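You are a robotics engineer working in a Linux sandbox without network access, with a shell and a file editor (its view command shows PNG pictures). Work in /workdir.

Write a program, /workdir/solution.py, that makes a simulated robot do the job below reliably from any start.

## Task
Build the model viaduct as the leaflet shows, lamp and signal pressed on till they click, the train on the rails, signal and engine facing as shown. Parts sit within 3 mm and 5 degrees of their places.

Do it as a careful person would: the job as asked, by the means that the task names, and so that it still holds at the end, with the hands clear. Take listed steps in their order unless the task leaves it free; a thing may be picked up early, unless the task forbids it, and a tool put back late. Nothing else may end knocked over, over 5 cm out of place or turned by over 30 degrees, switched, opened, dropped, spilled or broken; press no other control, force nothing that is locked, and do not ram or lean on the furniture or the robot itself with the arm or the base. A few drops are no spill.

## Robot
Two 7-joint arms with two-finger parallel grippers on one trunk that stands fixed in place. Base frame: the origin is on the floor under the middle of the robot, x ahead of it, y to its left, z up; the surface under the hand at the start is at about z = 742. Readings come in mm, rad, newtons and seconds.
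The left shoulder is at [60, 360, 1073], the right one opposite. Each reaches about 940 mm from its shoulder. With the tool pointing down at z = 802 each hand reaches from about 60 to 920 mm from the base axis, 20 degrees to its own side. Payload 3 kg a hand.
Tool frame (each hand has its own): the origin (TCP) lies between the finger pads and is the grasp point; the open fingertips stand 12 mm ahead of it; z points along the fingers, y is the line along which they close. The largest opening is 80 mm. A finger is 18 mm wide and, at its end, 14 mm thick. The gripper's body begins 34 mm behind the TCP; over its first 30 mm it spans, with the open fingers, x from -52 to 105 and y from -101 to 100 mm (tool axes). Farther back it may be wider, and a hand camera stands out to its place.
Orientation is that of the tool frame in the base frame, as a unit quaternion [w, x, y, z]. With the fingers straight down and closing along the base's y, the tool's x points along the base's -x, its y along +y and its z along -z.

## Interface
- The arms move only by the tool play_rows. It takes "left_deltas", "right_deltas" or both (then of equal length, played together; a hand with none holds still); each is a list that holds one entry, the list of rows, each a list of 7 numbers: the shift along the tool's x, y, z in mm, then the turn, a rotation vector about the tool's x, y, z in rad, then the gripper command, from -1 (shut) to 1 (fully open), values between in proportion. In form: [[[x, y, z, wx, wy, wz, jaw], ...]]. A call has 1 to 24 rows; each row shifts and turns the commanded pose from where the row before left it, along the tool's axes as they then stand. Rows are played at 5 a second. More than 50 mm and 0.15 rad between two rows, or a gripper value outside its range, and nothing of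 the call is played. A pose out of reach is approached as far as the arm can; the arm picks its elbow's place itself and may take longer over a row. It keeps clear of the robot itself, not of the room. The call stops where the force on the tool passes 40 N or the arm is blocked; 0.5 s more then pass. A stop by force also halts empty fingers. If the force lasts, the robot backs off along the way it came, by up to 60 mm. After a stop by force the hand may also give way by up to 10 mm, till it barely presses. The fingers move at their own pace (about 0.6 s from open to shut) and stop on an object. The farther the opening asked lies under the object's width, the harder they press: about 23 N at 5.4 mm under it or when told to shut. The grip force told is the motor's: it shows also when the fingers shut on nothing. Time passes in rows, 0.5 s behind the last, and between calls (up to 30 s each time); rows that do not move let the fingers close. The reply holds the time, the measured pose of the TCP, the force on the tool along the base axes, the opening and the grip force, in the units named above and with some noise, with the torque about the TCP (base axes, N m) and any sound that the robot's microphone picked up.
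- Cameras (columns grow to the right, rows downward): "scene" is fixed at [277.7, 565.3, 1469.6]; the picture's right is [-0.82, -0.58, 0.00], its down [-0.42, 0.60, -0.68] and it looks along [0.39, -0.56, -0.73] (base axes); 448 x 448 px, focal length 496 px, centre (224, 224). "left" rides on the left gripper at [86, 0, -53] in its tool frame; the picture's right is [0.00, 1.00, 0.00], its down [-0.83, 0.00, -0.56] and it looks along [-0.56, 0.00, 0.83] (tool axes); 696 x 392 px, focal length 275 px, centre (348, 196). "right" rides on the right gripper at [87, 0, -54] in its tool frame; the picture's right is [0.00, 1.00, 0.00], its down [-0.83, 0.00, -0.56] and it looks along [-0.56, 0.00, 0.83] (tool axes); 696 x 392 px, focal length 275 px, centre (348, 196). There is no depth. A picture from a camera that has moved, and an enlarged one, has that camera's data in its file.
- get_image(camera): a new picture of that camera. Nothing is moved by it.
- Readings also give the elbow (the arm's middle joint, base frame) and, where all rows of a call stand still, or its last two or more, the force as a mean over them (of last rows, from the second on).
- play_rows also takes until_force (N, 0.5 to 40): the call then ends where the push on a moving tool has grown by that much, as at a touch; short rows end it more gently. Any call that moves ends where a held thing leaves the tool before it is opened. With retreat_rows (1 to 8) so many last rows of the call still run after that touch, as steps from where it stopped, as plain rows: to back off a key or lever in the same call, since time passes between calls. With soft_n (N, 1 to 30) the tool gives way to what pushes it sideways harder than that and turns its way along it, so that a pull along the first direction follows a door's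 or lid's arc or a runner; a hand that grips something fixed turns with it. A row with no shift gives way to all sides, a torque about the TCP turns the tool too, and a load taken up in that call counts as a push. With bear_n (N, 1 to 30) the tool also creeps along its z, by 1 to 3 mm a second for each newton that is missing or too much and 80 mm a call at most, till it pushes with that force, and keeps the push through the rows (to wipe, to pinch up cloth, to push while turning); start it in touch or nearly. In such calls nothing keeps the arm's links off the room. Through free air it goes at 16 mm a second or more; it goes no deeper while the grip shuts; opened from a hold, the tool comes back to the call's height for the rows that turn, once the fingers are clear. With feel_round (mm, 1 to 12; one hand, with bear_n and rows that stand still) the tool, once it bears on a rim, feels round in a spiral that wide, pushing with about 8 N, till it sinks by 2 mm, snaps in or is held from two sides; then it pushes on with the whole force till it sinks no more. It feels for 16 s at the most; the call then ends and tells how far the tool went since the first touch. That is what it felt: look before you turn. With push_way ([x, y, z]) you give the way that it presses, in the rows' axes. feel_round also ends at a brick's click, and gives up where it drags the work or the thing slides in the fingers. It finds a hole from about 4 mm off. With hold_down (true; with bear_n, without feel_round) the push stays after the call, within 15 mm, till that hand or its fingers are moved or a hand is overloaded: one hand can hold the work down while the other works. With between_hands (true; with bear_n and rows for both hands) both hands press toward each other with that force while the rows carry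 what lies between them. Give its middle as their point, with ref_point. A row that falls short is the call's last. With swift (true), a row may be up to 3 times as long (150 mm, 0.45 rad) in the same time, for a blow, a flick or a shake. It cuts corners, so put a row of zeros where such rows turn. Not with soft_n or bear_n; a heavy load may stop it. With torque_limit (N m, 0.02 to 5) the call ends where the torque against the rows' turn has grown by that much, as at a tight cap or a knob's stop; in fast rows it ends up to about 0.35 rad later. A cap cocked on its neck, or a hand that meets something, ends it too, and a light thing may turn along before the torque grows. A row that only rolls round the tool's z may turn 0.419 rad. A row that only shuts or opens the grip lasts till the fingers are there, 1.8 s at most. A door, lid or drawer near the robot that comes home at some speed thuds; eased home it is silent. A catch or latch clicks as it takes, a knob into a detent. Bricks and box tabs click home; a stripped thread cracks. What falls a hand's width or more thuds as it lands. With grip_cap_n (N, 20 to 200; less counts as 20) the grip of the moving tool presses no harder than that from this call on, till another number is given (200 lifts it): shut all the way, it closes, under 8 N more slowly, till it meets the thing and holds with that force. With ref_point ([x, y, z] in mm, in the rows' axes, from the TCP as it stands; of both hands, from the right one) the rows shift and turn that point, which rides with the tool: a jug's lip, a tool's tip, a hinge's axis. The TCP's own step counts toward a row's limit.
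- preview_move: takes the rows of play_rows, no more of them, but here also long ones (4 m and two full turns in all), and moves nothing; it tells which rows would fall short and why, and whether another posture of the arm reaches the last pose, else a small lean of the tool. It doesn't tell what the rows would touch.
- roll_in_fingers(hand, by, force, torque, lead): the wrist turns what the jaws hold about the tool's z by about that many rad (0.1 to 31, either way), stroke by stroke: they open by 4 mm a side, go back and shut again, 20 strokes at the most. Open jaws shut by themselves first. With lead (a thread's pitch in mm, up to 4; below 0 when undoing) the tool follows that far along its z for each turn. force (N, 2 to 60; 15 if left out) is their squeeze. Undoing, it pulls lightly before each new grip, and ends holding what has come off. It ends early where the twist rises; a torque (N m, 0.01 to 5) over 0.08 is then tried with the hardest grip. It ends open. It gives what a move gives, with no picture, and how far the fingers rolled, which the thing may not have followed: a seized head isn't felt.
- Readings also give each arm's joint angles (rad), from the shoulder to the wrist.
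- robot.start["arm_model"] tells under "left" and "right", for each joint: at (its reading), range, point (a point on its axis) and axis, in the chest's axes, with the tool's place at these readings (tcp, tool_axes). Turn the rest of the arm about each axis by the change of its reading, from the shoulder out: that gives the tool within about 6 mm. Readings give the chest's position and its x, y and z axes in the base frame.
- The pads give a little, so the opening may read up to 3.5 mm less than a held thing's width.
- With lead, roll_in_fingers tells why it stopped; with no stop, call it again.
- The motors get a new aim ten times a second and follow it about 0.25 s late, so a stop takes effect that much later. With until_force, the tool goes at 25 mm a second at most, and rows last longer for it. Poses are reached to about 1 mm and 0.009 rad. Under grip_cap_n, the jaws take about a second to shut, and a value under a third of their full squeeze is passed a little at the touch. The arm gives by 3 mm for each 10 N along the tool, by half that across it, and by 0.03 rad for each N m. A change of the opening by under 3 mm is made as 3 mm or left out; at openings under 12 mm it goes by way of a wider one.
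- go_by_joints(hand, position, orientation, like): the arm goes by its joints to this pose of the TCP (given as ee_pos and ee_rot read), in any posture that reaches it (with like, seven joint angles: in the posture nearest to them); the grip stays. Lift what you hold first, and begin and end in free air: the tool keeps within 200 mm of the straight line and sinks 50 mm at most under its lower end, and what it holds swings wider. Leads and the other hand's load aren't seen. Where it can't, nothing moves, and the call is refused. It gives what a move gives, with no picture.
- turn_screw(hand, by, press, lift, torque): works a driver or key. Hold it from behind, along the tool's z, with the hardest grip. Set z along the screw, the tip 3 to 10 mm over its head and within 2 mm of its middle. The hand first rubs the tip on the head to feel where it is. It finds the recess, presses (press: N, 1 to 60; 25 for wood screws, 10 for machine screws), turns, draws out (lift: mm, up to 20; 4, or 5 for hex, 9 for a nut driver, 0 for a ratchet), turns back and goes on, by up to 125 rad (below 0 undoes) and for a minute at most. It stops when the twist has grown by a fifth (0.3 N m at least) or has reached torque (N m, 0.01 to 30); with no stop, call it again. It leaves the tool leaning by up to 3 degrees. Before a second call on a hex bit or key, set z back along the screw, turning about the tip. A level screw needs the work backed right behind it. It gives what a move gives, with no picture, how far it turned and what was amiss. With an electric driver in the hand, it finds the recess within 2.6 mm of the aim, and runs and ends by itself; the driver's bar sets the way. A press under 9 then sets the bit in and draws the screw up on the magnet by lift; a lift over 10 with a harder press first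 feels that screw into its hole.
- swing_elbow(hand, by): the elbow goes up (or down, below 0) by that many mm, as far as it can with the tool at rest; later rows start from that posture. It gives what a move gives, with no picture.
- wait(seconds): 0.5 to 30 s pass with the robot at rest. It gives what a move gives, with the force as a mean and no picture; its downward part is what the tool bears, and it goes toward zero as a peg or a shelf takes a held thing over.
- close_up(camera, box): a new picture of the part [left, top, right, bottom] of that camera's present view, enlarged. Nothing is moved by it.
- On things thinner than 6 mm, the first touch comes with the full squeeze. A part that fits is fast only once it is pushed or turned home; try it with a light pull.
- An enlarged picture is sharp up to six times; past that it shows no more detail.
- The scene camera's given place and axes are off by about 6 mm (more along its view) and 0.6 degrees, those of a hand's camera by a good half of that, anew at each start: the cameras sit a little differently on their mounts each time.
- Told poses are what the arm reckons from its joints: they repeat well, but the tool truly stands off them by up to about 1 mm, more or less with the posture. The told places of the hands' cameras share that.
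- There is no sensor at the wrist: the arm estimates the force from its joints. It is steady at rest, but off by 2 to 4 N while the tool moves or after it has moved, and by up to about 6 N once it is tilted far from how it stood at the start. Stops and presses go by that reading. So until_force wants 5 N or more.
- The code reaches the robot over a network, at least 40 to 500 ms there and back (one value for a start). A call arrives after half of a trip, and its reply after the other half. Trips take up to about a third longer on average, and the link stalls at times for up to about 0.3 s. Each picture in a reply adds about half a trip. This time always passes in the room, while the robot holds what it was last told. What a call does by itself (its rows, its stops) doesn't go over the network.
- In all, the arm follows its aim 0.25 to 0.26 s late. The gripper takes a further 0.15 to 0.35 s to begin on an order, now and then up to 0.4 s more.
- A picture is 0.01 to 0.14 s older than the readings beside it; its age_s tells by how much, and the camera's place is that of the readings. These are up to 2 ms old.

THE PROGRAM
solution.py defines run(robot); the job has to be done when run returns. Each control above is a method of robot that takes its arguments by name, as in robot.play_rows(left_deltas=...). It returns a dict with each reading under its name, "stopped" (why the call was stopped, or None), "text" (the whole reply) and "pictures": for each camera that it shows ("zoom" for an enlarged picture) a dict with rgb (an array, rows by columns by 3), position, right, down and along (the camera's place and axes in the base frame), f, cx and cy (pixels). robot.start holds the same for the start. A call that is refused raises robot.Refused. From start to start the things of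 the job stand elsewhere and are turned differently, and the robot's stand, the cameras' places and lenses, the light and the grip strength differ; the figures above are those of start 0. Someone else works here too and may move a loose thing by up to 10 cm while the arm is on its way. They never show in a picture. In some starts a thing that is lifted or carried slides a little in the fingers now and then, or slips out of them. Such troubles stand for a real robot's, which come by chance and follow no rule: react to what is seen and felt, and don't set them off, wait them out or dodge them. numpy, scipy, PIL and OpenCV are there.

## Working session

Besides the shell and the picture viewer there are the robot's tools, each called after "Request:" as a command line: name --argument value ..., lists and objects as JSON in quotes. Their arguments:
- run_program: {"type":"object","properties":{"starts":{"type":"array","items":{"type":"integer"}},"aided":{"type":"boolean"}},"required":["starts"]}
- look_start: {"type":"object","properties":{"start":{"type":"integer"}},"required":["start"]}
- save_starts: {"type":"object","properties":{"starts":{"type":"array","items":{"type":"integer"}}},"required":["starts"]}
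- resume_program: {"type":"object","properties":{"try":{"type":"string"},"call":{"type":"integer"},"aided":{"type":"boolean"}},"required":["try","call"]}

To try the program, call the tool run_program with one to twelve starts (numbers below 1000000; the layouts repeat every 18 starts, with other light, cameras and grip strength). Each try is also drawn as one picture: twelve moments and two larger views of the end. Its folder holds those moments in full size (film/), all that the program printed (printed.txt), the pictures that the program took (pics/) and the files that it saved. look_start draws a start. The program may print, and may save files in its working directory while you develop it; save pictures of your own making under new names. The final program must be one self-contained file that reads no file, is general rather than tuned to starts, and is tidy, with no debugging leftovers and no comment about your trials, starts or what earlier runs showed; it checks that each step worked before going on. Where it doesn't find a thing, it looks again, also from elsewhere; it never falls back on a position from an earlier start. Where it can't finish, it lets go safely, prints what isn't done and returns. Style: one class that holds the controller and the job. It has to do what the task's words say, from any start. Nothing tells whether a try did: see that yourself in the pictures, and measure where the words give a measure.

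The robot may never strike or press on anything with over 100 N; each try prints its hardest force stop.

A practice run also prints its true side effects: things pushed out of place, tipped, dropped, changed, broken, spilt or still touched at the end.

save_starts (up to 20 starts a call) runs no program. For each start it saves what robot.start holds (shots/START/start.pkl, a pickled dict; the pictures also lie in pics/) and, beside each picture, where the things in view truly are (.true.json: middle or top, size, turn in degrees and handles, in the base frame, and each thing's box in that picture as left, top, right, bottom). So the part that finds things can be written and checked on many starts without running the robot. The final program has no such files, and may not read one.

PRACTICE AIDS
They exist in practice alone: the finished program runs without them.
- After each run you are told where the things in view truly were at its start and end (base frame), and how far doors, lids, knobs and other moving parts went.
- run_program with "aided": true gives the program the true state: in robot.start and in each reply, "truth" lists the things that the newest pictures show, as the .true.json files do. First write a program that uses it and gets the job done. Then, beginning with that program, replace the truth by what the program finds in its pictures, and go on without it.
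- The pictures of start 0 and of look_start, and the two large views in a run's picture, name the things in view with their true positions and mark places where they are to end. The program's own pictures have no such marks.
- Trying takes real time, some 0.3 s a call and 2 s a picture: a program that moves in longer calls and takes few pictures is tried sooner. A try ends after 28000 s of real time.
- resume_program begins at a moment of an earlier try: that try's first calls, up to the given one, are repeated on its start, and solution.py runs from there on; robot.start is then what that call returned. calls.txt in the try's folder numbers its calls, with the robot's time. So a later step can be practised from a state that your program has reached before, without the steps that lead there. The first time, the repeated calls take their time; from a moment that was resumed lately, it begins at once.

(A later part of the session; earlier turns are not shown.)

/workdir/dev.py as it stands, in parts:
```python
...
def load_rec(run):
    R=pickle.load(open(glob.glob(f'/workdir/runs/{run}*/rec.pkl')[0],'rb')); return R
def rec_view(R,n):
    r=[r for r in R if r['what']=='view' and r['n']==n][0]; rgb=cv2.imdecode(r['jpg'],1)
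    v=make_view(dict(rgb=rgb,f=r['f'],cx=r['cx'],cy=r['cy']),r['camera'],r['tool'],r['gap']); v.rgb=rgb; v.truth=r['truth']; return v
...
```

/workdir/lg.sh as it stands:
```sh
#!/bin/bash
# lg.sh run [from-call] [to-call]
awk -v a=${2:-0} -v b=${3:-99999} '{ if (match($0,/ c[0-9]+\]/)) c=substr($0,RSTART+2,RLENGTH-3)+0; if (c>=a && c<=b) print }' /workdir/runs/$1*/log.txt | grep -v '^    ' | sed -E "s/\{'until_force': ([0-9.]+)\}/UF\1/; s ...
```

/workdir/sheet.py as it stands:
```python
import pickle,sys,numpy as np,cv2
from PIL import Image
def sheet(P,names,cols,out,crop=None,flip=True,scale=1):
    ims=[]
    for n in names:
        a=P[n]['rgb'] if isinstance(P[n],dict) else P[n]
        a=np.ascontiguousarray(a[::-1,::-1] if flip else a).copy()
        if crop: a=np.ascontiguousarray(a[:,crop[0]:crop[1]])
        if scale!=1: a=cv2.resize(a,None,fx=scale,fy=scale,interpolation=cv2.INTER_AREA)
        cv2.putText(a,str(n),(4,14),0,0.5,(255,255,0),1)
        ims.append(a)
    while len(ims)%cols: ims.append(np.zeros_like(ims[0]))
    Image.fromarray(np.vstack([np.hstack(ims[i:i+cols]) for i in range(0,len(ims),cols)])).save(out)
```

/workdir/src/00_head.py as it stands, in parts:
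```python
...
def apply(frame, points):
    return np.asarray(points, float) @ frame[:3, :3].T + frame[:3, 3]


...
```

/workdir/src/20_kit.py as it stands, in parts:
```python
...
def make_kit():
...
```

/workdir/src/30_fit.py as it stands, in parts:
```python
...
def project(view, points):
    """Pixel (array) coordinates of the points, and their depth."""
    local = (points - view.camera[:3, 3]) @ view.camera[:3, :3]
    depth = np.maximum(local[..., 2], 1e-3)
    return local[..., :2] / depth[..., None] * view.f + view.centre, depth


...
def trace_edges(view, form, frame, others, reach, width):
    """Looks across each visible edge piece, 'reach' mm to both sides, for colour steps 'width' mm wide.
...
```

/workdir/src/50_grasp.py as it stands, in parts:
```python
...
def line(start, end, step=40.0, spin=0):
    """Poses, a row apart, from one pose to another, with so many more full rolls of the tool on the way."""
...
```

View /workdir/v/layer.png

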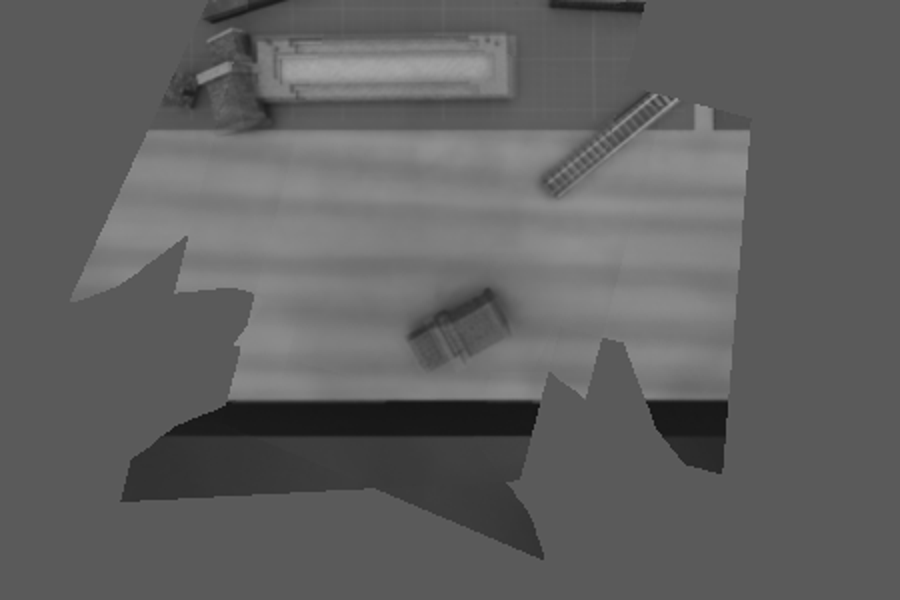

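Request:
run_program --starts '[0,2,3,4]' --aided true

```text
start 0: the program ran to its end; ended at 1176 s after 546 calls; force stops 0; side effects: none; picture: runs/013_start0/film.png
truly, at the start (base frame, mm): scenic river base middle [643.0, -15.0, 750.0], turned -90.0 degrees; tall brick abutment middle [797.0, 299.0, 789.0], turned 100.0 degrees; brick pier middle [609.0, 278.0, 771.0], turned -57.0 degrees; long brick parapet middle [586.0, -254.0, 751.0], turned -73.0 degrees; tall brick abutment middle [744.0, 169.0, 789.0], turned 107.0 degrees; brick pier middle [754.0, 53.0, 771.0], turned -85.0 degrees; long brick parapet middle [750.0, -282.0, 751.0], turned -3.0 degrees; brick arch middle [463.0, 289.0, 762.0], turned 89.0 degrees; brick arch middle [462.0, 199.0, 761.0], turned 165.0 degrees; brick arch middle [663.0, 199.0, 762.0], turned 60.0 degrees; viaduct deck middle [528.0, -16.0, 753.0], turned -95.0 degrees; railway track middle [486.0, -277.0, 748.0], turned -108.0 degrees; model steam engine middle [751.0, -131.0, 762.0], turned -152.0 degrees; model coal wagon middle [741.0, -65.0, 756.0], turned -110.0 degrees; model lineside hut middle [585.0, 182.0, 757.0], turned 4.0 degrees; model lamp post middle [708.0, -238.0, 748.0], turned 172.0 degrees
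truly, at the end (base frame, mm): scenic river base middle [643.0, -15.0, 750.0], turned -90.0 degrees; tall brick abutment middle [644.0, 90.0, 799.0], turned 90.0 degrees; brick pier middle [644.0, 19.0, 781.0], turned -90.0 degrees; long brick parapet middle [493.0, -100.0, 764.0], turned 144.0 degrees; tall brick abutment middle [643.0, -121.0, 799.0], turned -89.0 degrees; brick pier middle [644.0, -51.0, 782.0], turned 90.0 degrees; long brick parapet middle [518.0, -65.0, 766.0], turned -36.0 degrees; brick arch middle [643.0, -16.0, 826.0], turned 90.0 degrees; brick arch middle [649.0, -86.0, 832.0], turned 91.0 degrees; brick arch middle [643.0, 54.0, 826.0], turned 90.0 degrees; viaduct deck middle [507.0, -83.0, 757.0], turned -36.0 degrees; railway track middle [506.0, -83.0, 763.0], turned -36.0 degrees; model steam engine middle [751.0, -131.0, 762.0], turned -152.0 degrees; model coal wagon middle [377.0, -240.0, 754.0], turned -60.0 degrees; model lineside hut middle [599.0, 54.0, 767.0], turned 90.0 degrees; model lamp post middle [434.0, -5.0, 779.0], turned 128.0 degrees
Gave up: there is no way to take the lamp to its place. Not built in: lamp, signal, wagon, engine

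start 2: the program ran to its end; ended at 506 s after 213 calls; force stops 0; side effects: via pier1 is still touched; picture: runs/013_start2/film.png
truly, at the start (base frame, mm): scenic river base middle [743.0, -65.0, 750.0], turned -90.0 degrees; tall brick abutment middle [773.0, 170.0, 789.0], turned 5.0 degrees; brick pier middle [840.0, 78.0, 771.0], turned -19.0 degrees; long brick parapet middle [651.0, -338.0, 751.0], turned -89.0 degrees; tall brick abutment middle [867.0, 197.0, 789.0], turned 7.0 degrees; brick pier middle [907.0, 275.0, 771.0], turned 17.0 degrees; long brick parapet middle [686.0, -303.0, 751.0], turned -95.0 degrees; brick arch middle [683.0, 235.0, 762.0], turned -77.0 degrees; brick arch middle [562.0, 117.0, 761.0], turned -124.0 degrees; brick arch middle [785.0, 260.0, 762.0], turned 49.0 degrees; viaduct deck middle [559.0, -52.0, 752.0], turned -135.0 degrees; railway track middle [603.0, -325.0, 748.0], turned -91.0 degrees; model steam engine middle [851.0, -194.0, 762.0], turned 66.0 degrees; model coal wagon middle [783.0, -250.0, 756.0], turned 129.0 degrees; model lineside hut middle [677.0, 143.0, 757.0], turned -13.0 degrees; model lamp post middle [834.0, -293.0, 748.0], turned 86.0 degrees
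truly, at the end (base frame, mm): scenic river base middle [743.0, -65.0, 750.0], turned -90.0 degrees; tall brick abutment middle [743.0, 41.0, 799.0], turned 90.0 degrees; brick pier middle [517.0, 13.0, 753.0], turned 63.0 degrees; long brick parapet middle [651.0, -338.0, 751.0], turned -89.0 degrees; tall brick abutment middle [743.0, -171.0, 799.0], turned -90.0 degrees; brick pier middle [605.0, 59.0, 920.0], turned -118.0 degrees; long brick parapet middle [686.0, -303.0, 751.0], turned -95.0 degrees; brick arch middle [683.0, 235.0, 762.0], turned -77.0 degrees; brick arch middle [562.0, 117.0, 761.0], turned -124.0 degrees; brick arch middle [785.0, 260.0, 762.0], turned 49.0 degrees; viaduct deck middle [559.0, -52.0, 752.0], turned -135.0 degrees; railway track middle [603.0, -325.0, 748.0], turned -91.0 degrees; model steam engine middle [455.0, 0.0, 760.0], turned 0.0 degrees; model coal wagon middle [783.0, -250.0, 756.0], turned 129.0 degrees; model lineside hut middle [677.0, 143.0, 757.0], turned -13.0 degrees; model lamp post middle [834.0, -293.0, 748.0], turned 86.0 degrees
Gave up: the arm fell short. Not built in: pier, pier, hut, arch, arch, arch, deck, track, parapet, parapet, lamp, signal, wagon, engine
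CRASH t_away
    self.go(hand, shifted(target, 45 * Z))
    ~~~~~~~^^^^^^^^^^^^^^^^^^^^^^^^^^^^^^^
  File "solution.py", line 1264, in go
    self.travel(hand, target)
    ~~~~~~~~~~~^^^^^^^^^^^^^^
  File "solution.py", line 1272, in travel
    raise RuntimeError(stopped)
RuntimeError: the arm fell short

start 3: the program ran to its end; ended at 469 s after 184 calls; force stops 0; side effects: none; picture: runs/013_start3/film.png
truly, at the start (base frame, mm): scenic river base middle [671.0, -27.0, 750.0], turned -73.0 degrees; tall brick abutment middle [697.0, 276.0, 789.0], turned 68.0 degrees; brick pier middle [607.0, 200.0, 771.0], turned -82.0 degrees; long brick parapet middle [633.0, -287.0, 751.0], turned -90.0 degrees; tall brick abutment middle [609.0, 273.0, 789.0], turned -108.0 degrees; brick pier middle [681.0, 210.0, 771.0], turned 140.0 degrees; long brick parapet middle [587.0, -336.0, 751.0], turned -93.0 degrees; brick arch middle [473.0, 300.0, 762.0], turned -67.0 degrees; brick arch middle [508.0, 200.0, 762.0], turned -92.0 degrees; brick arch middle [605.0, 336.0, 762.0], turned 176.0 degrees; viaduct deck middle [525.0, -91.0, 753.0], turned -89.0 degrees; railway track middle [472.0, -326.0, 748.0], turned 129.0 degrees; model steam engine middle [702.0, -245.0, 762.0], turned 148.0 degrees; model coal wagon middle [760.0, -372.0, 756.0], turned 115.0 degrees; model lineside hut middle [513.0, 95.0, 757.0], turned -22.0 degrees; model lamp post middle [710.0, -303.0, 748.0], turned 53.0 degrees
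truly, at the end (base frame, mm): scenic river base middle [671.0, -27.0, 750.0], turned -73.0 degrees; tall brick abutment middle [703.0, -192.0, 757.0], turned -108.0 degrees; brick pier middle [607.0, 200.0, 771.0], turned -82.0 degrees; long brick parapet middle [378.0, -151.0, 749.0], turned -120.0 degrees; tall brick abutment middle [640.0, 73.0, 799.0], turned 107.0 degrees; brick pier middle [681.0, 210.0, 771.0], turned 140.0 degrees; long brick parapet middle [587.0, -336.0, 751.0], turned -93.0 degrees; brick arch middle [473.0, 300.0, 762.0], turned -67.0 degrees; brick arch middle [508.0, 200.0, 762.0], turned -92.0 degrees; brick arch middle [605.0, 336.0, 762.0], turned 176.0 degrees; viaduct deck middle [504.0, -29.0, 753.0], turned -60.0 degrees; railway track middle [472.0, -326.0, 748.0], turned 129.0 degrees; model steam engine middle [378.0, -1.0, 760.0], turned 0.0 degrees; model lineside hut middle [513.0, 95.0, 757.0], turned -22.0 degrees; model lamp post middle [379.0, 150.0, 746.0], turned -8.0 degrees; model railway signal middle [679.0, -373.0, 748.0], turned -15.0 degrees
Gave up: there is no way to take the abutment to its place. Not built in: abutment, pier, pier, hut, arch, arch, arch, deck, track, parapet, parapet, lamp, signal, wagon, engine

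start 4: the program ran to its end; ended at 928 s after 382 calls; force stops 0; side effects: none; picture: runs/013_start4/film.png
truly, at the start (base frame, mm): scenic river base middle [640.0, 75.0, 750.0], turned 93.0 degrees; tall brick abutment middle [773.0, 371.0, 789.0], turned -140.0 degrees; brick pier middle [743.0, 238.0, 771.0], turned 174.0 degrees; long brick parapet middle [530.0, -180.0, 751.0], turned -98.0 degrees; tall brick abutment middle [608.0, 457.0, 789.0], turned 85.0 degrees; brick pier middle [688.0, 369.0, 771.0], turned -44.0 degrees; long brick parapet middle [648.0, -170.0, 751.0], turned -86.0 degrees; brick arch middle [508.0, 410.0, 762.0], turned -87.0 degrees; brick arch middle [509.0, 302.0, 762.0], turned 106.0 degrees; brick arch middle [601.0, 365.0, 762.0], turned -79.0 degrees; viaduct deck middle [521.0, 83.0, 753.0], turned -91.0 degrees; railway track middle [471.0, -167.0, 748.0], turned -89.0 degrees; model steam engine middle [590.0, -294.0, 762.0], turned -4.0 degrees; model coal wagon middle [689.0, -261.0, 756.0], turned 83.0 degrees; model lineside hut middle [686.0, 287.0, 757.0], turned 19.0 degrees; model lamp post middle [773.0, 46.0, 750.0], turned 180.0 degrees
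truly, at the end (base frame, mm): scenic river base middle [640.0, 75.0, 750.0], turned 93.0 degrees; brick pier middle [638.0, 109.0, 781.0], turned 93.0 degrees; long brick parapet middle [661.0, 76.0, 860.0], turned -87.0 degrees; tall brick abutment middle [645.0, -31.0, 799.0], turned -87.0 degrees; brick pier middle [642.0, 39.0, 781.0], turned -87.0 degrees; long brick parapet middle [617.0, 74.0, 860.0], turned -87.0 degrees; brick arch middle [643.0, 4.0, 826.0], turned 93.0 degrees; brick arch middle [640.0, 74.0, 826.0], turned -88.0 degrees; viaduct deck middle [639.0, 75.0, 852.0], turned 93.0 degrees; railway track middle [639.0, 74.0, 858.0], turned -87.0 degrees; model steam engine middle [590.0, -294.0, 762.0], turned -4.0 degrees; model coal wagon middle [689.0, -261.0, 756.0], turned 83.0 degrees; model lineside hut middle [688.0, 7.0, 767.0], turned -87.0 degrees; model lamp post middle [773.0, 45.0, 749.0], turned -91.0 degrees; model railway signal middle [694.0, -162.0, 748.0], turned 19.0 degrees; window core middle [518.0, -495.0, 753.0], turned -82.0 degrees
Gave up: the fingers met something on their way to the lamp. Not built in: lamp, signal, wagon, engine
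```

```bash
cd /workdir; cat > sm.sh <<'E'
#!/bin/bash
# summary of a run: plans, mishaps, finds after the survey
W=${W:-140} /workdir/lg.sh $1 ${2:-48} ${3:-99999} | grep -E 'PLAN|MISHAP|found|heard|Error' | sed -E 's/ err \[.*heard/ heard/; s/\.[0-9]+//g; s/ cost / /; s/ from / /'
E
chmod +x sm.sh; ./sm.sh 013_start0
```

```text
[c60] PLAN wagon right 11 w 43 lean 15 15 <743,-66,742 yaw69 tilt0> to <379,-240,740 yaw120 tilt0>
[c74] PLAN abutment left 0 w 13 lean 0 0 <797,298,741 yaw100 tilt0> to slot
[c92] PLAN abutment left 0 w 13 lean 1 0 <744,169,742 yaw106 tilt1> to slot
[c109] PLAN pier left 0 w 44 lean 0 0 <609,277,742 yaw-57 tilt0> to slot
[c126] PLAN pier left 9 w 28 lean 0 0 <754,51,742 yaw95 tilt0> to <529,-30,742 yaw0 tilt0>
[c139] PLAN pier left 0 w 44 lean 0 0 <529,-30,741 yaw-0 tilt0> to slot
[c156] PLAN hut left 3 w 30 lean 15 15 <586,182,742 yaw3 tilt0> to slot
[c178] MISHAP the hut does not sit right
[c186] PLAN hut left 3 w 30 lean 15 15 <599,54,753 yaw90 tilt0> to slot
[c208] PLAN arch left 0 w 36 lean 0 0 <662,198,742 yaw59 tilt0> to slot
[c227] PLAN arch left 0 w 36 lean 2 0 <462,199,741 yaw-15 tilt1> to slot
[c244] PLAN arch right 0 w 36 lean 5 0 <464,287,742 yaw89 tilt5> to slot
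[c265] PLAN deck left 0 w 58 lean 0 0 <378,-31,739 yaw-90 tilt0> to slot
[c269] PLAN deck left 0 w 58 lean 1 0 <376,-59,741 yaw-90 tilt1> to slot
[c271] PLAN deck left 0 w 58 lean 2 0 <376,-81,741 yaw-90 tilt1> to slot
[c275] MISHAP the fingers met something on their way to the deck
[c283] PLAN deck left 0 w 58 lean 1 0 <380,-82,742 yaw-89 tilt1> to slot
[c287] PLAN deck left 0 w 58 lean 0 0 <386,-76,740 yaw-89 tilt0> to slot
[c289] PLAN deck left 0 w 58 lean 0 0 <386,-82,740 yaw-89 tilt0> to slot
[c305] PLAN track right 4 w 24 lean 0 0 <487,-276,742 yaw71 tilt0> to slot
[c325] PLAN parapet right 3 w 8 lean 1 0 <749,-283,741 yaw-3 tilt0> to slot
[c344] PLAN parapet right 3 w 8 lean 1 0 <588,-254,741 yaw106 tilt1> to slot
[c362] PLAN lamp right 30 w 15 lean 4 4 <731,-241,750 yaw-8 tilt94> to <432,24,748 yaw81 tilt94>
[c375] PLAN lamp right 20 w 4 lean 31 63 <433,24,747 yaw75 tilt93> to <429,0,740 yaw0 tilt0>
[c388] PLAN lamp left 1 w 4 lean 1 0 <429,-0,738 yaw-0 tilt0> to slot
[c404] play l 22 UF35 t=796 [665 85 883] heard: snap
[c415] MISHAP the lamp does not go in
[c427] found lamp 0 <428,-0,757 yaw101 tilt0>
[c427] PLAN lamp right 1 w 4 lean 15 15 <428,-0,757 yaw101 tilt0> to slot
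[c438] MISHAP the model is not where it was
[c480] MISHAP there is no way to take the lamp to its place
[c515] found lamp 0 <501,-492,742 yaw-144 tilt0>
[c515] MISHAP there is no way to take the lamp to its place
[c523] MISHAP there is no way to take the lamp to its place
[c531] MISHAP there is no way to take the lamp to its place
[c539] MISHAP there is no way to take the lamp to its place
[c545] MISHAP there is no way to take the lamp to its place
```

```bash
cd /workdir; W=170 ./lg.sh 013_start0 383 440 | grep -v state; W=170 ./lg.sh 013_start0 168 178;  W=170 ./lg.sh 013_start0 266 292 | grep -E 'loose|review|UF'
```

```text
[c383] play r 21 t=753 [417.1 0.5 800.2] err [-0.3 0.4 -0.2] 0.29 F [1.3, 1.5, 0.4] gap 4.00 
[c384] load v98 lamp 0.52 <428.9,0.9,764.4 yaw-0.2 tilt0.2> d [-0.5 0.4 -0.8] [ 0.3 0.2 -0.2]
[c385] play r 5 UF10 t=755 [417.5 -0.3 783.8] err [-0.3 0. -0.4] 0.60 F [1.2, 2.7, 0.4] gap 4.00 
[c386] play r 10 UF5 t=757 [417.6 -0.3 774.9] err [-0.2 0. 1.2] 0.68 F [0.5, 2.6, 3.1] gap 4.00 
[c387] play r 1 t=759 [417.7 -0.3 773.8] err [-0.1 0. 0.1] 0.68 F [0.4, 2.4, -0.1] gap 17.10 
[c388] play r 7 t=761 [416.9 -0. 818.4] err [-0.9 0.3 -0.3] 0.57 F [0.5, 3.2, -2.3] gap 17.10 
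[c388] PLAN lamp left cost 1.59 w 4.60 lean 1 0 from <429.0,-0.3,738.8 yaw-0.4 tilt0.5> to slot
[c389] play l 1 t=762 [ 380.5 480.4 1059.2] err [ 0.4 0.2 -0.5] 0.20 F [1.2, -1.5, 0.3] gap 17.10 
[c390] play r 24 t=768 [ 386.1 -373.8 1025.4] err [-2.1 1.7 1.8] 0.47 F [0.8, 1.7, -0.1] gap 17.10 
[c391] play r 6 t=770 [ 378.3 -479.2 1061.8] err [-1.7 0.8 1.8] 0.36 F [0.3, 3.0, -2.1] gap 17.10 
[c392] play l 18 t=774 [427.7 -0. 818.1] err [-1.1 0.1 0.5] 0.10 F [0.2, -0.4, 0.4] gap 17.10 
[c393] loose v99 lamp 0.60 <429.2,-1.4,739.4 yaw-5.8 tilt0.3> d [ 0.5 -1.3 0.6] [ 0.4 0.6 -5.4]
[c394] play l 4 UF10 t=775 [428.8 -1.3 803.2] err [-0.6 0.1 0. ] 0.31 F [0.6, -0.8, 1.9] gap 17.10 
[c395] play l 10 UF7 t=778 [428.8 -1.5 768.5] err [-0.6 -0.1 0.3] 0.33 F [-0.2, -0.7, -0.1] gap 17.10 
[c396] play l 1 t=779 [428.8 -1.5 768.5] err [-0.6 -0.1 0.3] 0.33 F [-0.3, -0.9, 0.0] gap 4.00 
[c397] play l 5 t=781 [428.6 -1.5 793.6] err [-0.5 -0. 0.3] 0.30 F [0.7, -2.0, -1.1] gap 4.00 
[c398] play l 19 t=785 [610.6 87.9 915.7] err [-0. -0.2 -0.1] 0.37 F [-0.2, -0.4, 0.4] gap 3.70 
[c399] load v100 lamp 0.44 <611.0,88.8,887.3 yaw-89.7 tilt0.9> d [-0.1 1.3 0.9] [-0.6 0. 0.3]
[c399] site v100 asm 0.89 <643.1,-16.5,741.6 yaw-89.9 tilt0.2> d [ 0.1 -0.1 0.1] [-0.1 -0.1 0. ]
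[c400] play l 6 t=788 [664.2 85.6 908.8] err [ 0.1 -0.5 0.2] 0.25 F [-0.2, -1.7, 0.9] gap 3.70 
[c401] play l 5 UF10 t=790 [664.3 86.4 896.5] err [ 0.2 0.3 -0.2] 0.26 F [0.9, -1.9, 0.3] gap 3.70 
[c402] load v101 lamp 0.46 <665.0,87.2,868.3 yaw-89.8 tilt0.3> d [ 0. -0. -0.1] [ 0.1 -0. 0.4]
[c402] site v101 asm 0.85 <643.2,-16.7,741.6 yaw-89.9 tilt0.3> d [ 0.1 -0.1 0.1] [-0.1 -0.1 0. ]
[c402] miss 1.07
[c403] play l 1 UF10 t=792 [663.1 85.6 895.3] err [-0.1 0. -0.1] 0.27 F [0.9, -1.7, 0.0] gap 3.70 
[c404] play l 22 UF35 t=796 [665.3 85.3 883.7] err [ 2.1 -0.3 11.8] 0.35 F [-0.1, -0.2, 22.3] gap 3.70 heard: snap
[c405] play l 4 t=799 [663.5 85.7 884.9] err [0.3 0.1 0. ] 0.27 F [1.4, -2.8, -0.1] gap 3.70 
[c406] play l 5 UF10 t=800 [663.6 85. 896.3] err [-0.6 -0.9 -0.4] 0.58 F [0.8, -2.2, -0.8] gap 3.70 
[c407] load v102 lamp 0.42 <664.4,87.3,868.8 yaw-90.7 tilt2.4> d [ 0. -0.1 0.6] [ 2. -0.1 -0.9]
[c407] site v102 asm 0.75 <643.1,-16.8,741.1 yaw-90.0 tilt0.2> d [ 0.1 -0.2 -0.1] [-0. -0.1 0. ]
[c407] miss 1.57
[c408] play l 1 UF10 t=802 [663.9 85.8 895. ] err [-0.3 -0.5 0.6] 0.39 F [0.5, -2.2, -1.7] gap 3.70 
[c409] play l 22 UF35 t=807 [665.5 85.2 883.8] err [ 1.3 -1.1 12.9] 0.45 F [-0.9, 1.7, 21.2] gap 3.70 
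[c410] play l 4 t=809 [663.9 85. 884.5] err [-0.3 -1.3 0.6] 0.30 F [1.5, -0.7, -0.2] gap 3.70 
[c411] play l 5 UF10 t=810 [664.1 85.3 897. ] err [-0.2 -0.8 1.1] 0.47 F [0.5, -1.7, -2.9] gap 3.70 
[c412] load v103 lamp 0.46 <664.4,87.5,869.4 yaw-89.1 tilt2.6> d [ 0. -0.1 -0.1] [2.7 0. 1.2]
[c412] site v103 asm 0.73 <643.2,-16.9,741.5 yaw-90.0 tilt0.3> d [ 0.1 -0.1 0. ] [-0.1 -0.1 0.1]
[c412] miss 2.05
[c413] play l 1 UF10 t=813 [663.8 85.2 893.5] err [-0. -1.3 0.3] 0.18 F [0.7, -2.2, -0.8] gap 3.70 
[c414] play l 22 UF35 t=818 [665.9 84.9 883.8] err [ 2.1 -1.6 14.1] 0.69 F [-0.3, 1.4, 24.9] gap 4.00 
[c415] play l 4 t=819 [663.9 85.4 883.9] err [ 0.1 -1.1 1.2] 0.56 F [2.3, -1.7, 0.9] gap 3.70 
[c415] MISHAP the lamp does not go in
[c416] play l 7 t=821 [663.8 85.6 928.1] err [-0.1 -0.5 -0.1] 0.11 F [2.2, -0.7, -1.6] gap 3.70 
[c417] play l 14 t=826 [428.8 0.2 812.9] err [ 0. 0.4 -0. ] 0.45 F [1.0, -2.3, -0.7] gap 3.70 
[c418] play l 22 UF6 t=830 [429.2 0.2 785. ] err [ 0.4 0.3 -0. ] 0.45 F [0.6, -1.3, 1.0] gap 3.70 STOP13
[c419] play l 1 t=831 [429. 0.1 785. ] err [ 0.2 0.2 -0. ] 0.19 F [0.5, -1.9, 0.0] gap 16.70 
[c420] play l 7 t=833 [427.6 -0.7 829.8] err [-1.3 -0.7 -0.2] 0.19 F [0.8, -2.4, 1.1] gap 16.70 
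[c421] play l 22 t=838 [ 367.1 0.8 1005.7] err [-0.3 0.4 -0.2] 0.12 F [1.4, -1.5, -1.6] gap 16.70 
[c423] play l 14 t=842 [ 429. -14.9 1013.2] err [-0.4 0. 0.6] 0.34 F [0.6, -2.2, -0.1] gap 16.70 
[c425] play l 24 t=848 [ 431.8 -7.8 1012.7] err [-0.5 -0.7 -0.2] 0.27 F [1.1, -0.9, -0.4] gap 16.70 
[c426] play l 23 t=854 [ 436.2 0.8 1013. ] err [ 0.9 0.5 -0. ] 0.20 F [-0.1, -0.7, -0.6] gap 16.70 
[c427] site v104 asm 0.78 <643.0,-16.1,741.4 yaw-90.1 tilt0.4> d [ 0.1 -0. -0.1] [0. 0.1 0. ]
[c427] review wagon 0.52 <376.8,-239.9,742.3 yaw119.9 tilt0.6>
[c427] found lamp 0.47 <428.0,-0.6,757.0 yaw101.5 tilt0.5>
[c427] PLAN lamp right cost 1.71 w 4.60 lean 15 15 from <428.0,-0.6,757.0 yaw101.5 tilt0.5> to slot
[c428] play l 24 t=863 [ 398.3 323.2 1043.2] err [ 0.1 0.3 -1.4] 0.24 F [2.1, -1.6, 0.9] gap 16.70 
[c429] play l 12 t=866 [ 380. 480.6 1059.2] err [ 0. 0.6 -0.8] 0.26 F [-0.2, -2.2, -1.4] gap 16.70 
[c430] play r 15 t=870 [429.4 -1.8 838. ] err [ 0.4 -0.7 0.2] 0.42 F [-0.9, 0.8, 0.9] gap 17.10 
[c431] loose v107 lamp 0.59 <428.9,-0.1,756.9 yaw105.2 tilt0.5> d [ 0.6 0.5 -0.1] [-0.1 -0.9 3.7]
[c432] play r 4 UF10 t=871 [431. -1. 822.4] err [ 1.5 -0.4 -0.2] 0.29 F [-1.6, 3.1, 0.9] gap 17.10 
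[c433] play r 10 UF7 t=874 [430.7 -1.1 787.8] err [ 1.2 -0.5 0.2] 0.29 F [1.3, 1.4, 1.0] gap 17.10 
[c434] play r 1 t=875 [430.7 -1.1 787.8] err [ 1.2 -0.5 0.2] 0.37 F [1.5, 1.5, 1.0] gap 5.30 
[c435] play r 5 t=877 [430.4 -0.1 812.7] err [0.4 0.7 0. ] 0.39 F [1.3, -0.3, -2.8] gap 5.00 
[c436] play r 24 t=882 [586.3 40.1 933.8] err [-1.1 0.3 1.8] 0.23 F [1.7, 2.0, -2.1] gap 4.70 
[c437] play r 6 t=884 [625.4 48.9 918.6] err [ 0.4 -0.6 1. ] 0.42 F [0.6, 2.0, 0.1] gap 4.70 
[c438] load v108 lamp 0.56 <625.9,47.8,886.2 yaw-85.8 tilt1.8> d [-1.1 0.9 -1.6] [0.2 1.6 4.4]
[c438] model v108 asm 0.44 <642.6,-19.1,741.8 yaw-90.4 tilt0.4> d [-0.4 -2.9 0.3] [ 0. 0. -0.2]
[c438] MISHAP the model is not where it was
[c439] play r 7 t=886 [624.6 49.3 963.5] err [-0.6 0.1 0.5] 0.36 F [1.2, 0.4, -0.7] gap 4.70 
[c440] play r 24 t=893 [501. 17. 870.4] err [ 0.2 -0.4 -0.1] 0.82 F [0.6, 1.0, 1.1] gap 5.60 
[c168] load v45 hut 0.77 <598.1,54.4,762.9 yaw89.6 tilt2.1> d [-0.3 -0. -0.3] [ 0.1 2.1 -0. ]
[c168] site v45 asm 0.93 <642.5,-15.2,741.9 yaw-90.1 tilt0.1> d [ 0.1 0.1 -0. ] [-0. 0. 0.]
[c168] miss 0.93
[c169] play l 1 UF10 t=351 [598.3 54.6 784.2] err [ 0.2 -0.5 0.7] 0.15 F [-0.4, 0.0, 0.3] gap 29.40 
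[c170] play l 11 UF7 t=354 [597.8 55. 776.2] err [-0.3 -0.1 0. ] 0.15 F [-0.3, -0.8, 1.2] gap 29.40 STOP11
[c171] play l 4 t=355 [598.8 54.9 787.2] err [ 0.7 -0.2 0. ] 0.19 F [-1.0, 0.4, 0.3] gap 29.40 
[c172] play l 2 UF10 t=356 [598.7 54.9 785.2] err [0.3 0.1 0.1] 0.39 F [-0.9, -0.1, 0.5] gap 29.40 
[c173] load v46 hut 0.75 <599.1,54.9,762.9 yaw90.1 tilt0.2> d [0.1 0. 0. ] [-0. -0.4 -0. ]
[c173] site v46 asm 0.91 <642.5,-15.5,741.7 yaw-90.1 tilt0.1> d [ 0. -0. -0.] [ 0. -0. 0.]
[c173] miss 0.59
[c174] play l 1 UF10 t=357 [598. 54.3 784. ] err [ 0. -0.2 0.4] 0.11 F [-0.4, 0.4, 0.7] gap 29.40 
[c175] play l 11 UF7 t=360 [597.8 54.2 776.1] err [-0.2 -0.3 0. ] 0.11 F [0.8, 0.0, 0.6] gap 29.40 STOP11
[c176] play l 1 t=361 [597.8 54.3 776.1] err [-0.2 -0.2 0. ] 0.11 F [1.0, 0.1, 0.3] gap 39.70 
[c177] play l 7 t=363 [598.2 54.3 820.9] err [ 0.3 -0.1 -0.2] 0.11 F [2.0, -0.3, -0.5] gap 39.70 
[c178] site v47 asm 0.91 <642.6,-15.5,741.7 yaw-90.1 tilt0.1> d [ 0. -0. -0.] [ 0. -0.1 0. ]
[c178] built v47 hut 0.60 <598.1,54.2,754.2 yaw89.8 tilt0.7> d [-0.8 -0.3 2.4] [-0.2 -0.7 -0.1]
[c178] MISHAP the hut does not sit right
[c269] loose v69 deck 0.33 <376.8,-59.1,741.9 yaw-90.4 tilt1.1> d [ -1.1 -28. 2.2] [ 0.8 1. -0.1]
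[c271] loose v70 deck 0.37 <376.7,-81.3,741.7 yaw-90.4 tilt1.8> d [ -0. -22.2 -0.3] [ 0.2 0.7 -0. ]
[c273] loose v71 deck 0.37 <376.6,-80.7,741.8 yaw-90.5 tilt1.5> d [-0.1 0.6 0.1] [-0.2 -0.2 -0.1]
[c274] play l 4 UF10 t=544 [376.8 -63. 792.2] err [-0.3 -0.1 0.2] 0.26 F [1.3, -1.7, 0.4] gap 66.70 
[c275] play l 10 UF7 t=547 [376.9 -62.4 762.5] err [-0.2 0.5 0. ] 0.46 F [-1.0, -1.7, 2.6] gap 67.00 STOP10
[c283] review deck 0.32 <380.0,-82.2,742.2 yaw-89.0 tilt1.2>
[c283] review track 0.63 <487.4,-276.7,742.2 yaw71.6 tilt0.2>
[c283] review wagon 0.45 <378.2,-239.6,741.6 yaw120.0 tilt0.7>
[c287] loose v75 deck 0.83 <386.5,-76.9,740.2 yaw-89.4 tilt0.2> d [ 6.3 5.3 -2. ] [-0.6 -0.7 -0.4]
[c289] loose v76 deck 0.90 <386.7,-82.0,740.4 yaw-89.4 tilt0.2> d [ 0.2 -5. 0.2] [-0.1 -0. 0. ]
[c291] loose v77 deck 0.90 <386.4,-82.0,740.2 yaw-89.4 tilt0.3> d [-0.3 -0. -0.1] [ 0. 0.1 -0. ]
[c292] play l 4 UF10 t=583 [386.9 -64. 790. ] err [ 0.6 0. -0.2] 0.19 F [0.3, -1.6, -0.2] gap 66.70 
```

```bash
cd /workdir; export OMP_NUM_THREADS=1; cat > zoomfit.py <<'E'
from dev import *
# zoomfit.py run n[:p] ...  enlarged overlay of the fitted (or :p prior) pose
K=make_kit(); R=load_rec(sys.argv[1]); ims={}
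for a in sys.argv[2:]:
    n=int(a.split(':')[0]); v=rec_view(R,n); r=[r for r in R if r.get('n')==n and r['what']!='view' and r['name']!='asm'][0]
    k=K[r['name']]; T=r['prior'] if ':p' in a else r['frame']
    px=project(v,apply(T,k.corners))[0].clip(0,(696,392)); lo,hi=px.min(0)-15,px.max(0)+15; s=440/(hi-lo).max(); c=(lo+hi)/2
    M=np.array([[s,0,220-s*c[0]],[0,s,220-s*c[1]]]); img=cv2.warpAffine(v.rgb,M,(440,440),flags=cv2.INTER_CUBIC)
    img=(255*(img/255)**.7).astype(np.uint8)
    t=trace_edges(v,k,T,[],1,.3); P=apply(T,k.edges.points[t.index]);H=k.edges.half[t.index]@T[:3,:3].T*.5
    if ':r' not in a:
      for p,q in zip(project(v,P-H)[0]@M[:,:2].T+M[:,2],project(v,P+H)[0]@M[:,:2].T+M[:,2]): cv2.line(img,tuple(np.rint(p*16).astype(int)),tuple(np.rint(q*16).astype(int)),(0,255,255),1,cv2.LINE_AA,4)
    ims[a]=img
sheet(ims,list(ims),min(3,len(ims)),'v/fit.png')
E
python zoomfit.py 013_start0 47:p 47 46 99 101 100; ./lg.sh 013_start0 156 162 | grep loose; for s in 0 2 3 4; do ./lg.sh 013_start$s | grep -E '\] (loose|load|built|review|found) ' | sed -E 's/ v[0-9]+//' | awk '{print $2,$3,$4}'; done | sort | awk '{k=$1" "$2; a[k]=a[k]" "$3} END{for(k in a) print k,a[k]}' | sort | sed 's/ 0\./ /g' | cut -c1-120
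```

```text
[c159] loose v43 hut 0.61 <585.2,183.0,743.1 yaw4.2 tilt1.7> d [-0.8 -0.1 1.1] [ 1.7 -0.1 0.7]
built abutment  69 74 79 80 83 86 90
built arch  91 92 93 95 97 97
built deck  89 90
built hut  56 60 76
built parapet  91 91 91 95
built pier  78 81 83 85
built track  90 90
found abutment  55 56 61 62 66 66 73 76 80
found arch  63 66 67 69 72 72 72 73 73 74 74 80
found deck  71 84 88 88
found engine  50 55 59 62
found hut  65 66 67 72
found lamp  37 47 53 63 65 83
found parapet  76 76 79 80 80 84 85 85
found pier  54 62 68 68 69 72 73 74 76 78 79 79
found signal  65 65 65 70
found track  64 82 85 88
found wagon  46 50 52 59
load abutment  63 65 67 68 70 73 74 75 76 77 77 77 80 81 82
load arch  66 66 66 66 67 67 67 67 68 69 71 71 79 83
load deck  84 86 86 91 93 93 94
load engine  39 40
load hut  61 75 77 77 77 80 80 81 86 87
load lamp  42 44 46 46 52 56 71 78
load parapet  78 81 81 85 86 87 89 90 91 93
load pier  31 65 65 65 66 67 67 68 69 69 71 75 75 76 77 86
load track  71 74 75 81 88 89
load wagon  66
loose abutment  55 79 81 85 86 88 90 93
loose arch  83 95 95 95 99 1.00
loose deck  33 37 37 83 87 90 90 92 93 93
loose engine  72 77
loose hut  43 61 77
loose lamp  59 60 86 87 88 89 89 89 89 90 90 91 93
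loose parapet  97 1.00 1.01 1.01 1.02
loose pier  41 57 74 78 81 83 83 84 84 86 88
loose track  89 96
loose wagon  82
review arch  56 57 62 62 63 65 66 66 66 66 67 67 68 69 69 69 70 70 72 72 73 74 75 78
review deck  32 71 83 84 84 84 85 85 86 87 91 92
review engine  44 46 48 49 50 51 51 51 53 57 61 62 63 67
review hut  51 68 74 74 74 74 75 75 76 77 78
review lamp  48 48 48 49 50 51 69 73 74 76 77 77 79 79 79 81 83
review parapet  72 72 78 81 83 84 84 89 90
review pier  51 52 53 76 78 80 80 83 86 87
review signal  56 57 58 60 60 61 61 62 69 69
review track  60 60 63 91
review wagon  38 40 45 51 52 52 53 55 57 64 66
```

View /workdir/v/fit.png

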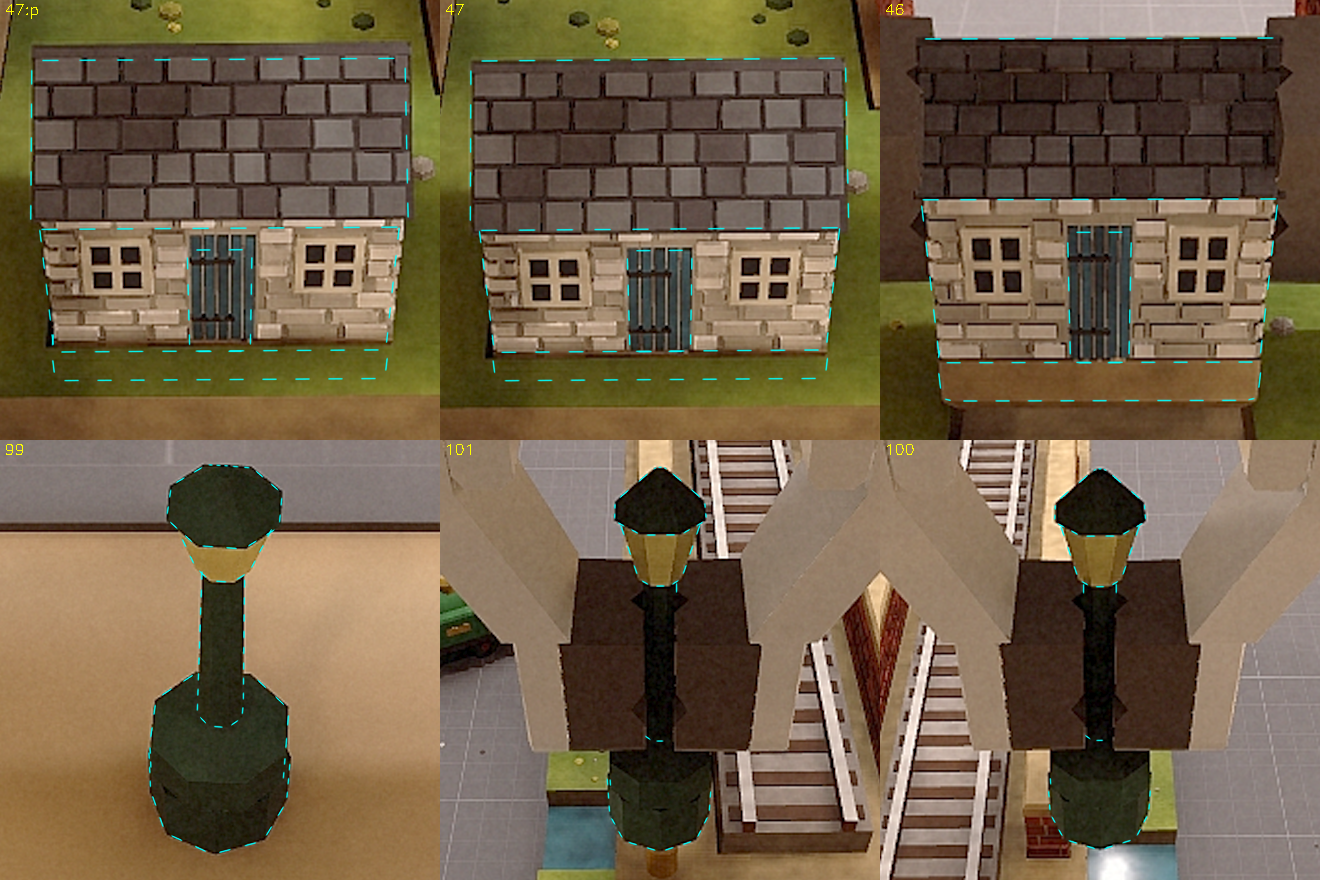

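```bash
cd /workdir && ls && wc -l src/*
```

```text
build.py
cal.pkl
d1.py
d10.py
d11.py
d12.py
d2.py
d3.py
d4.py
d5.py
d6.py
d7.py
d8.py
d9.py
debug.py
dev.py
dims.py
lg.sh
lib0.py
o1.txt
o2.txt
pics
runs
sheet.py
shots
showfit.py
sm.sh
solution.py
src
start0
t_col.py
t_det.py
t_far.py
t_ik.py
t_plan.py
t_why.py
tab.py
v
zoomfit.py
   83 src/00_head.py
  190 src/10_solids.py
  167 src/20_kit.py
  151 src/30_fit.py
  326 src/35_find.py
   55 src/40_arm.py
  142 src/50_grasp.py
  635 src/60_job.py
 1749 total
```

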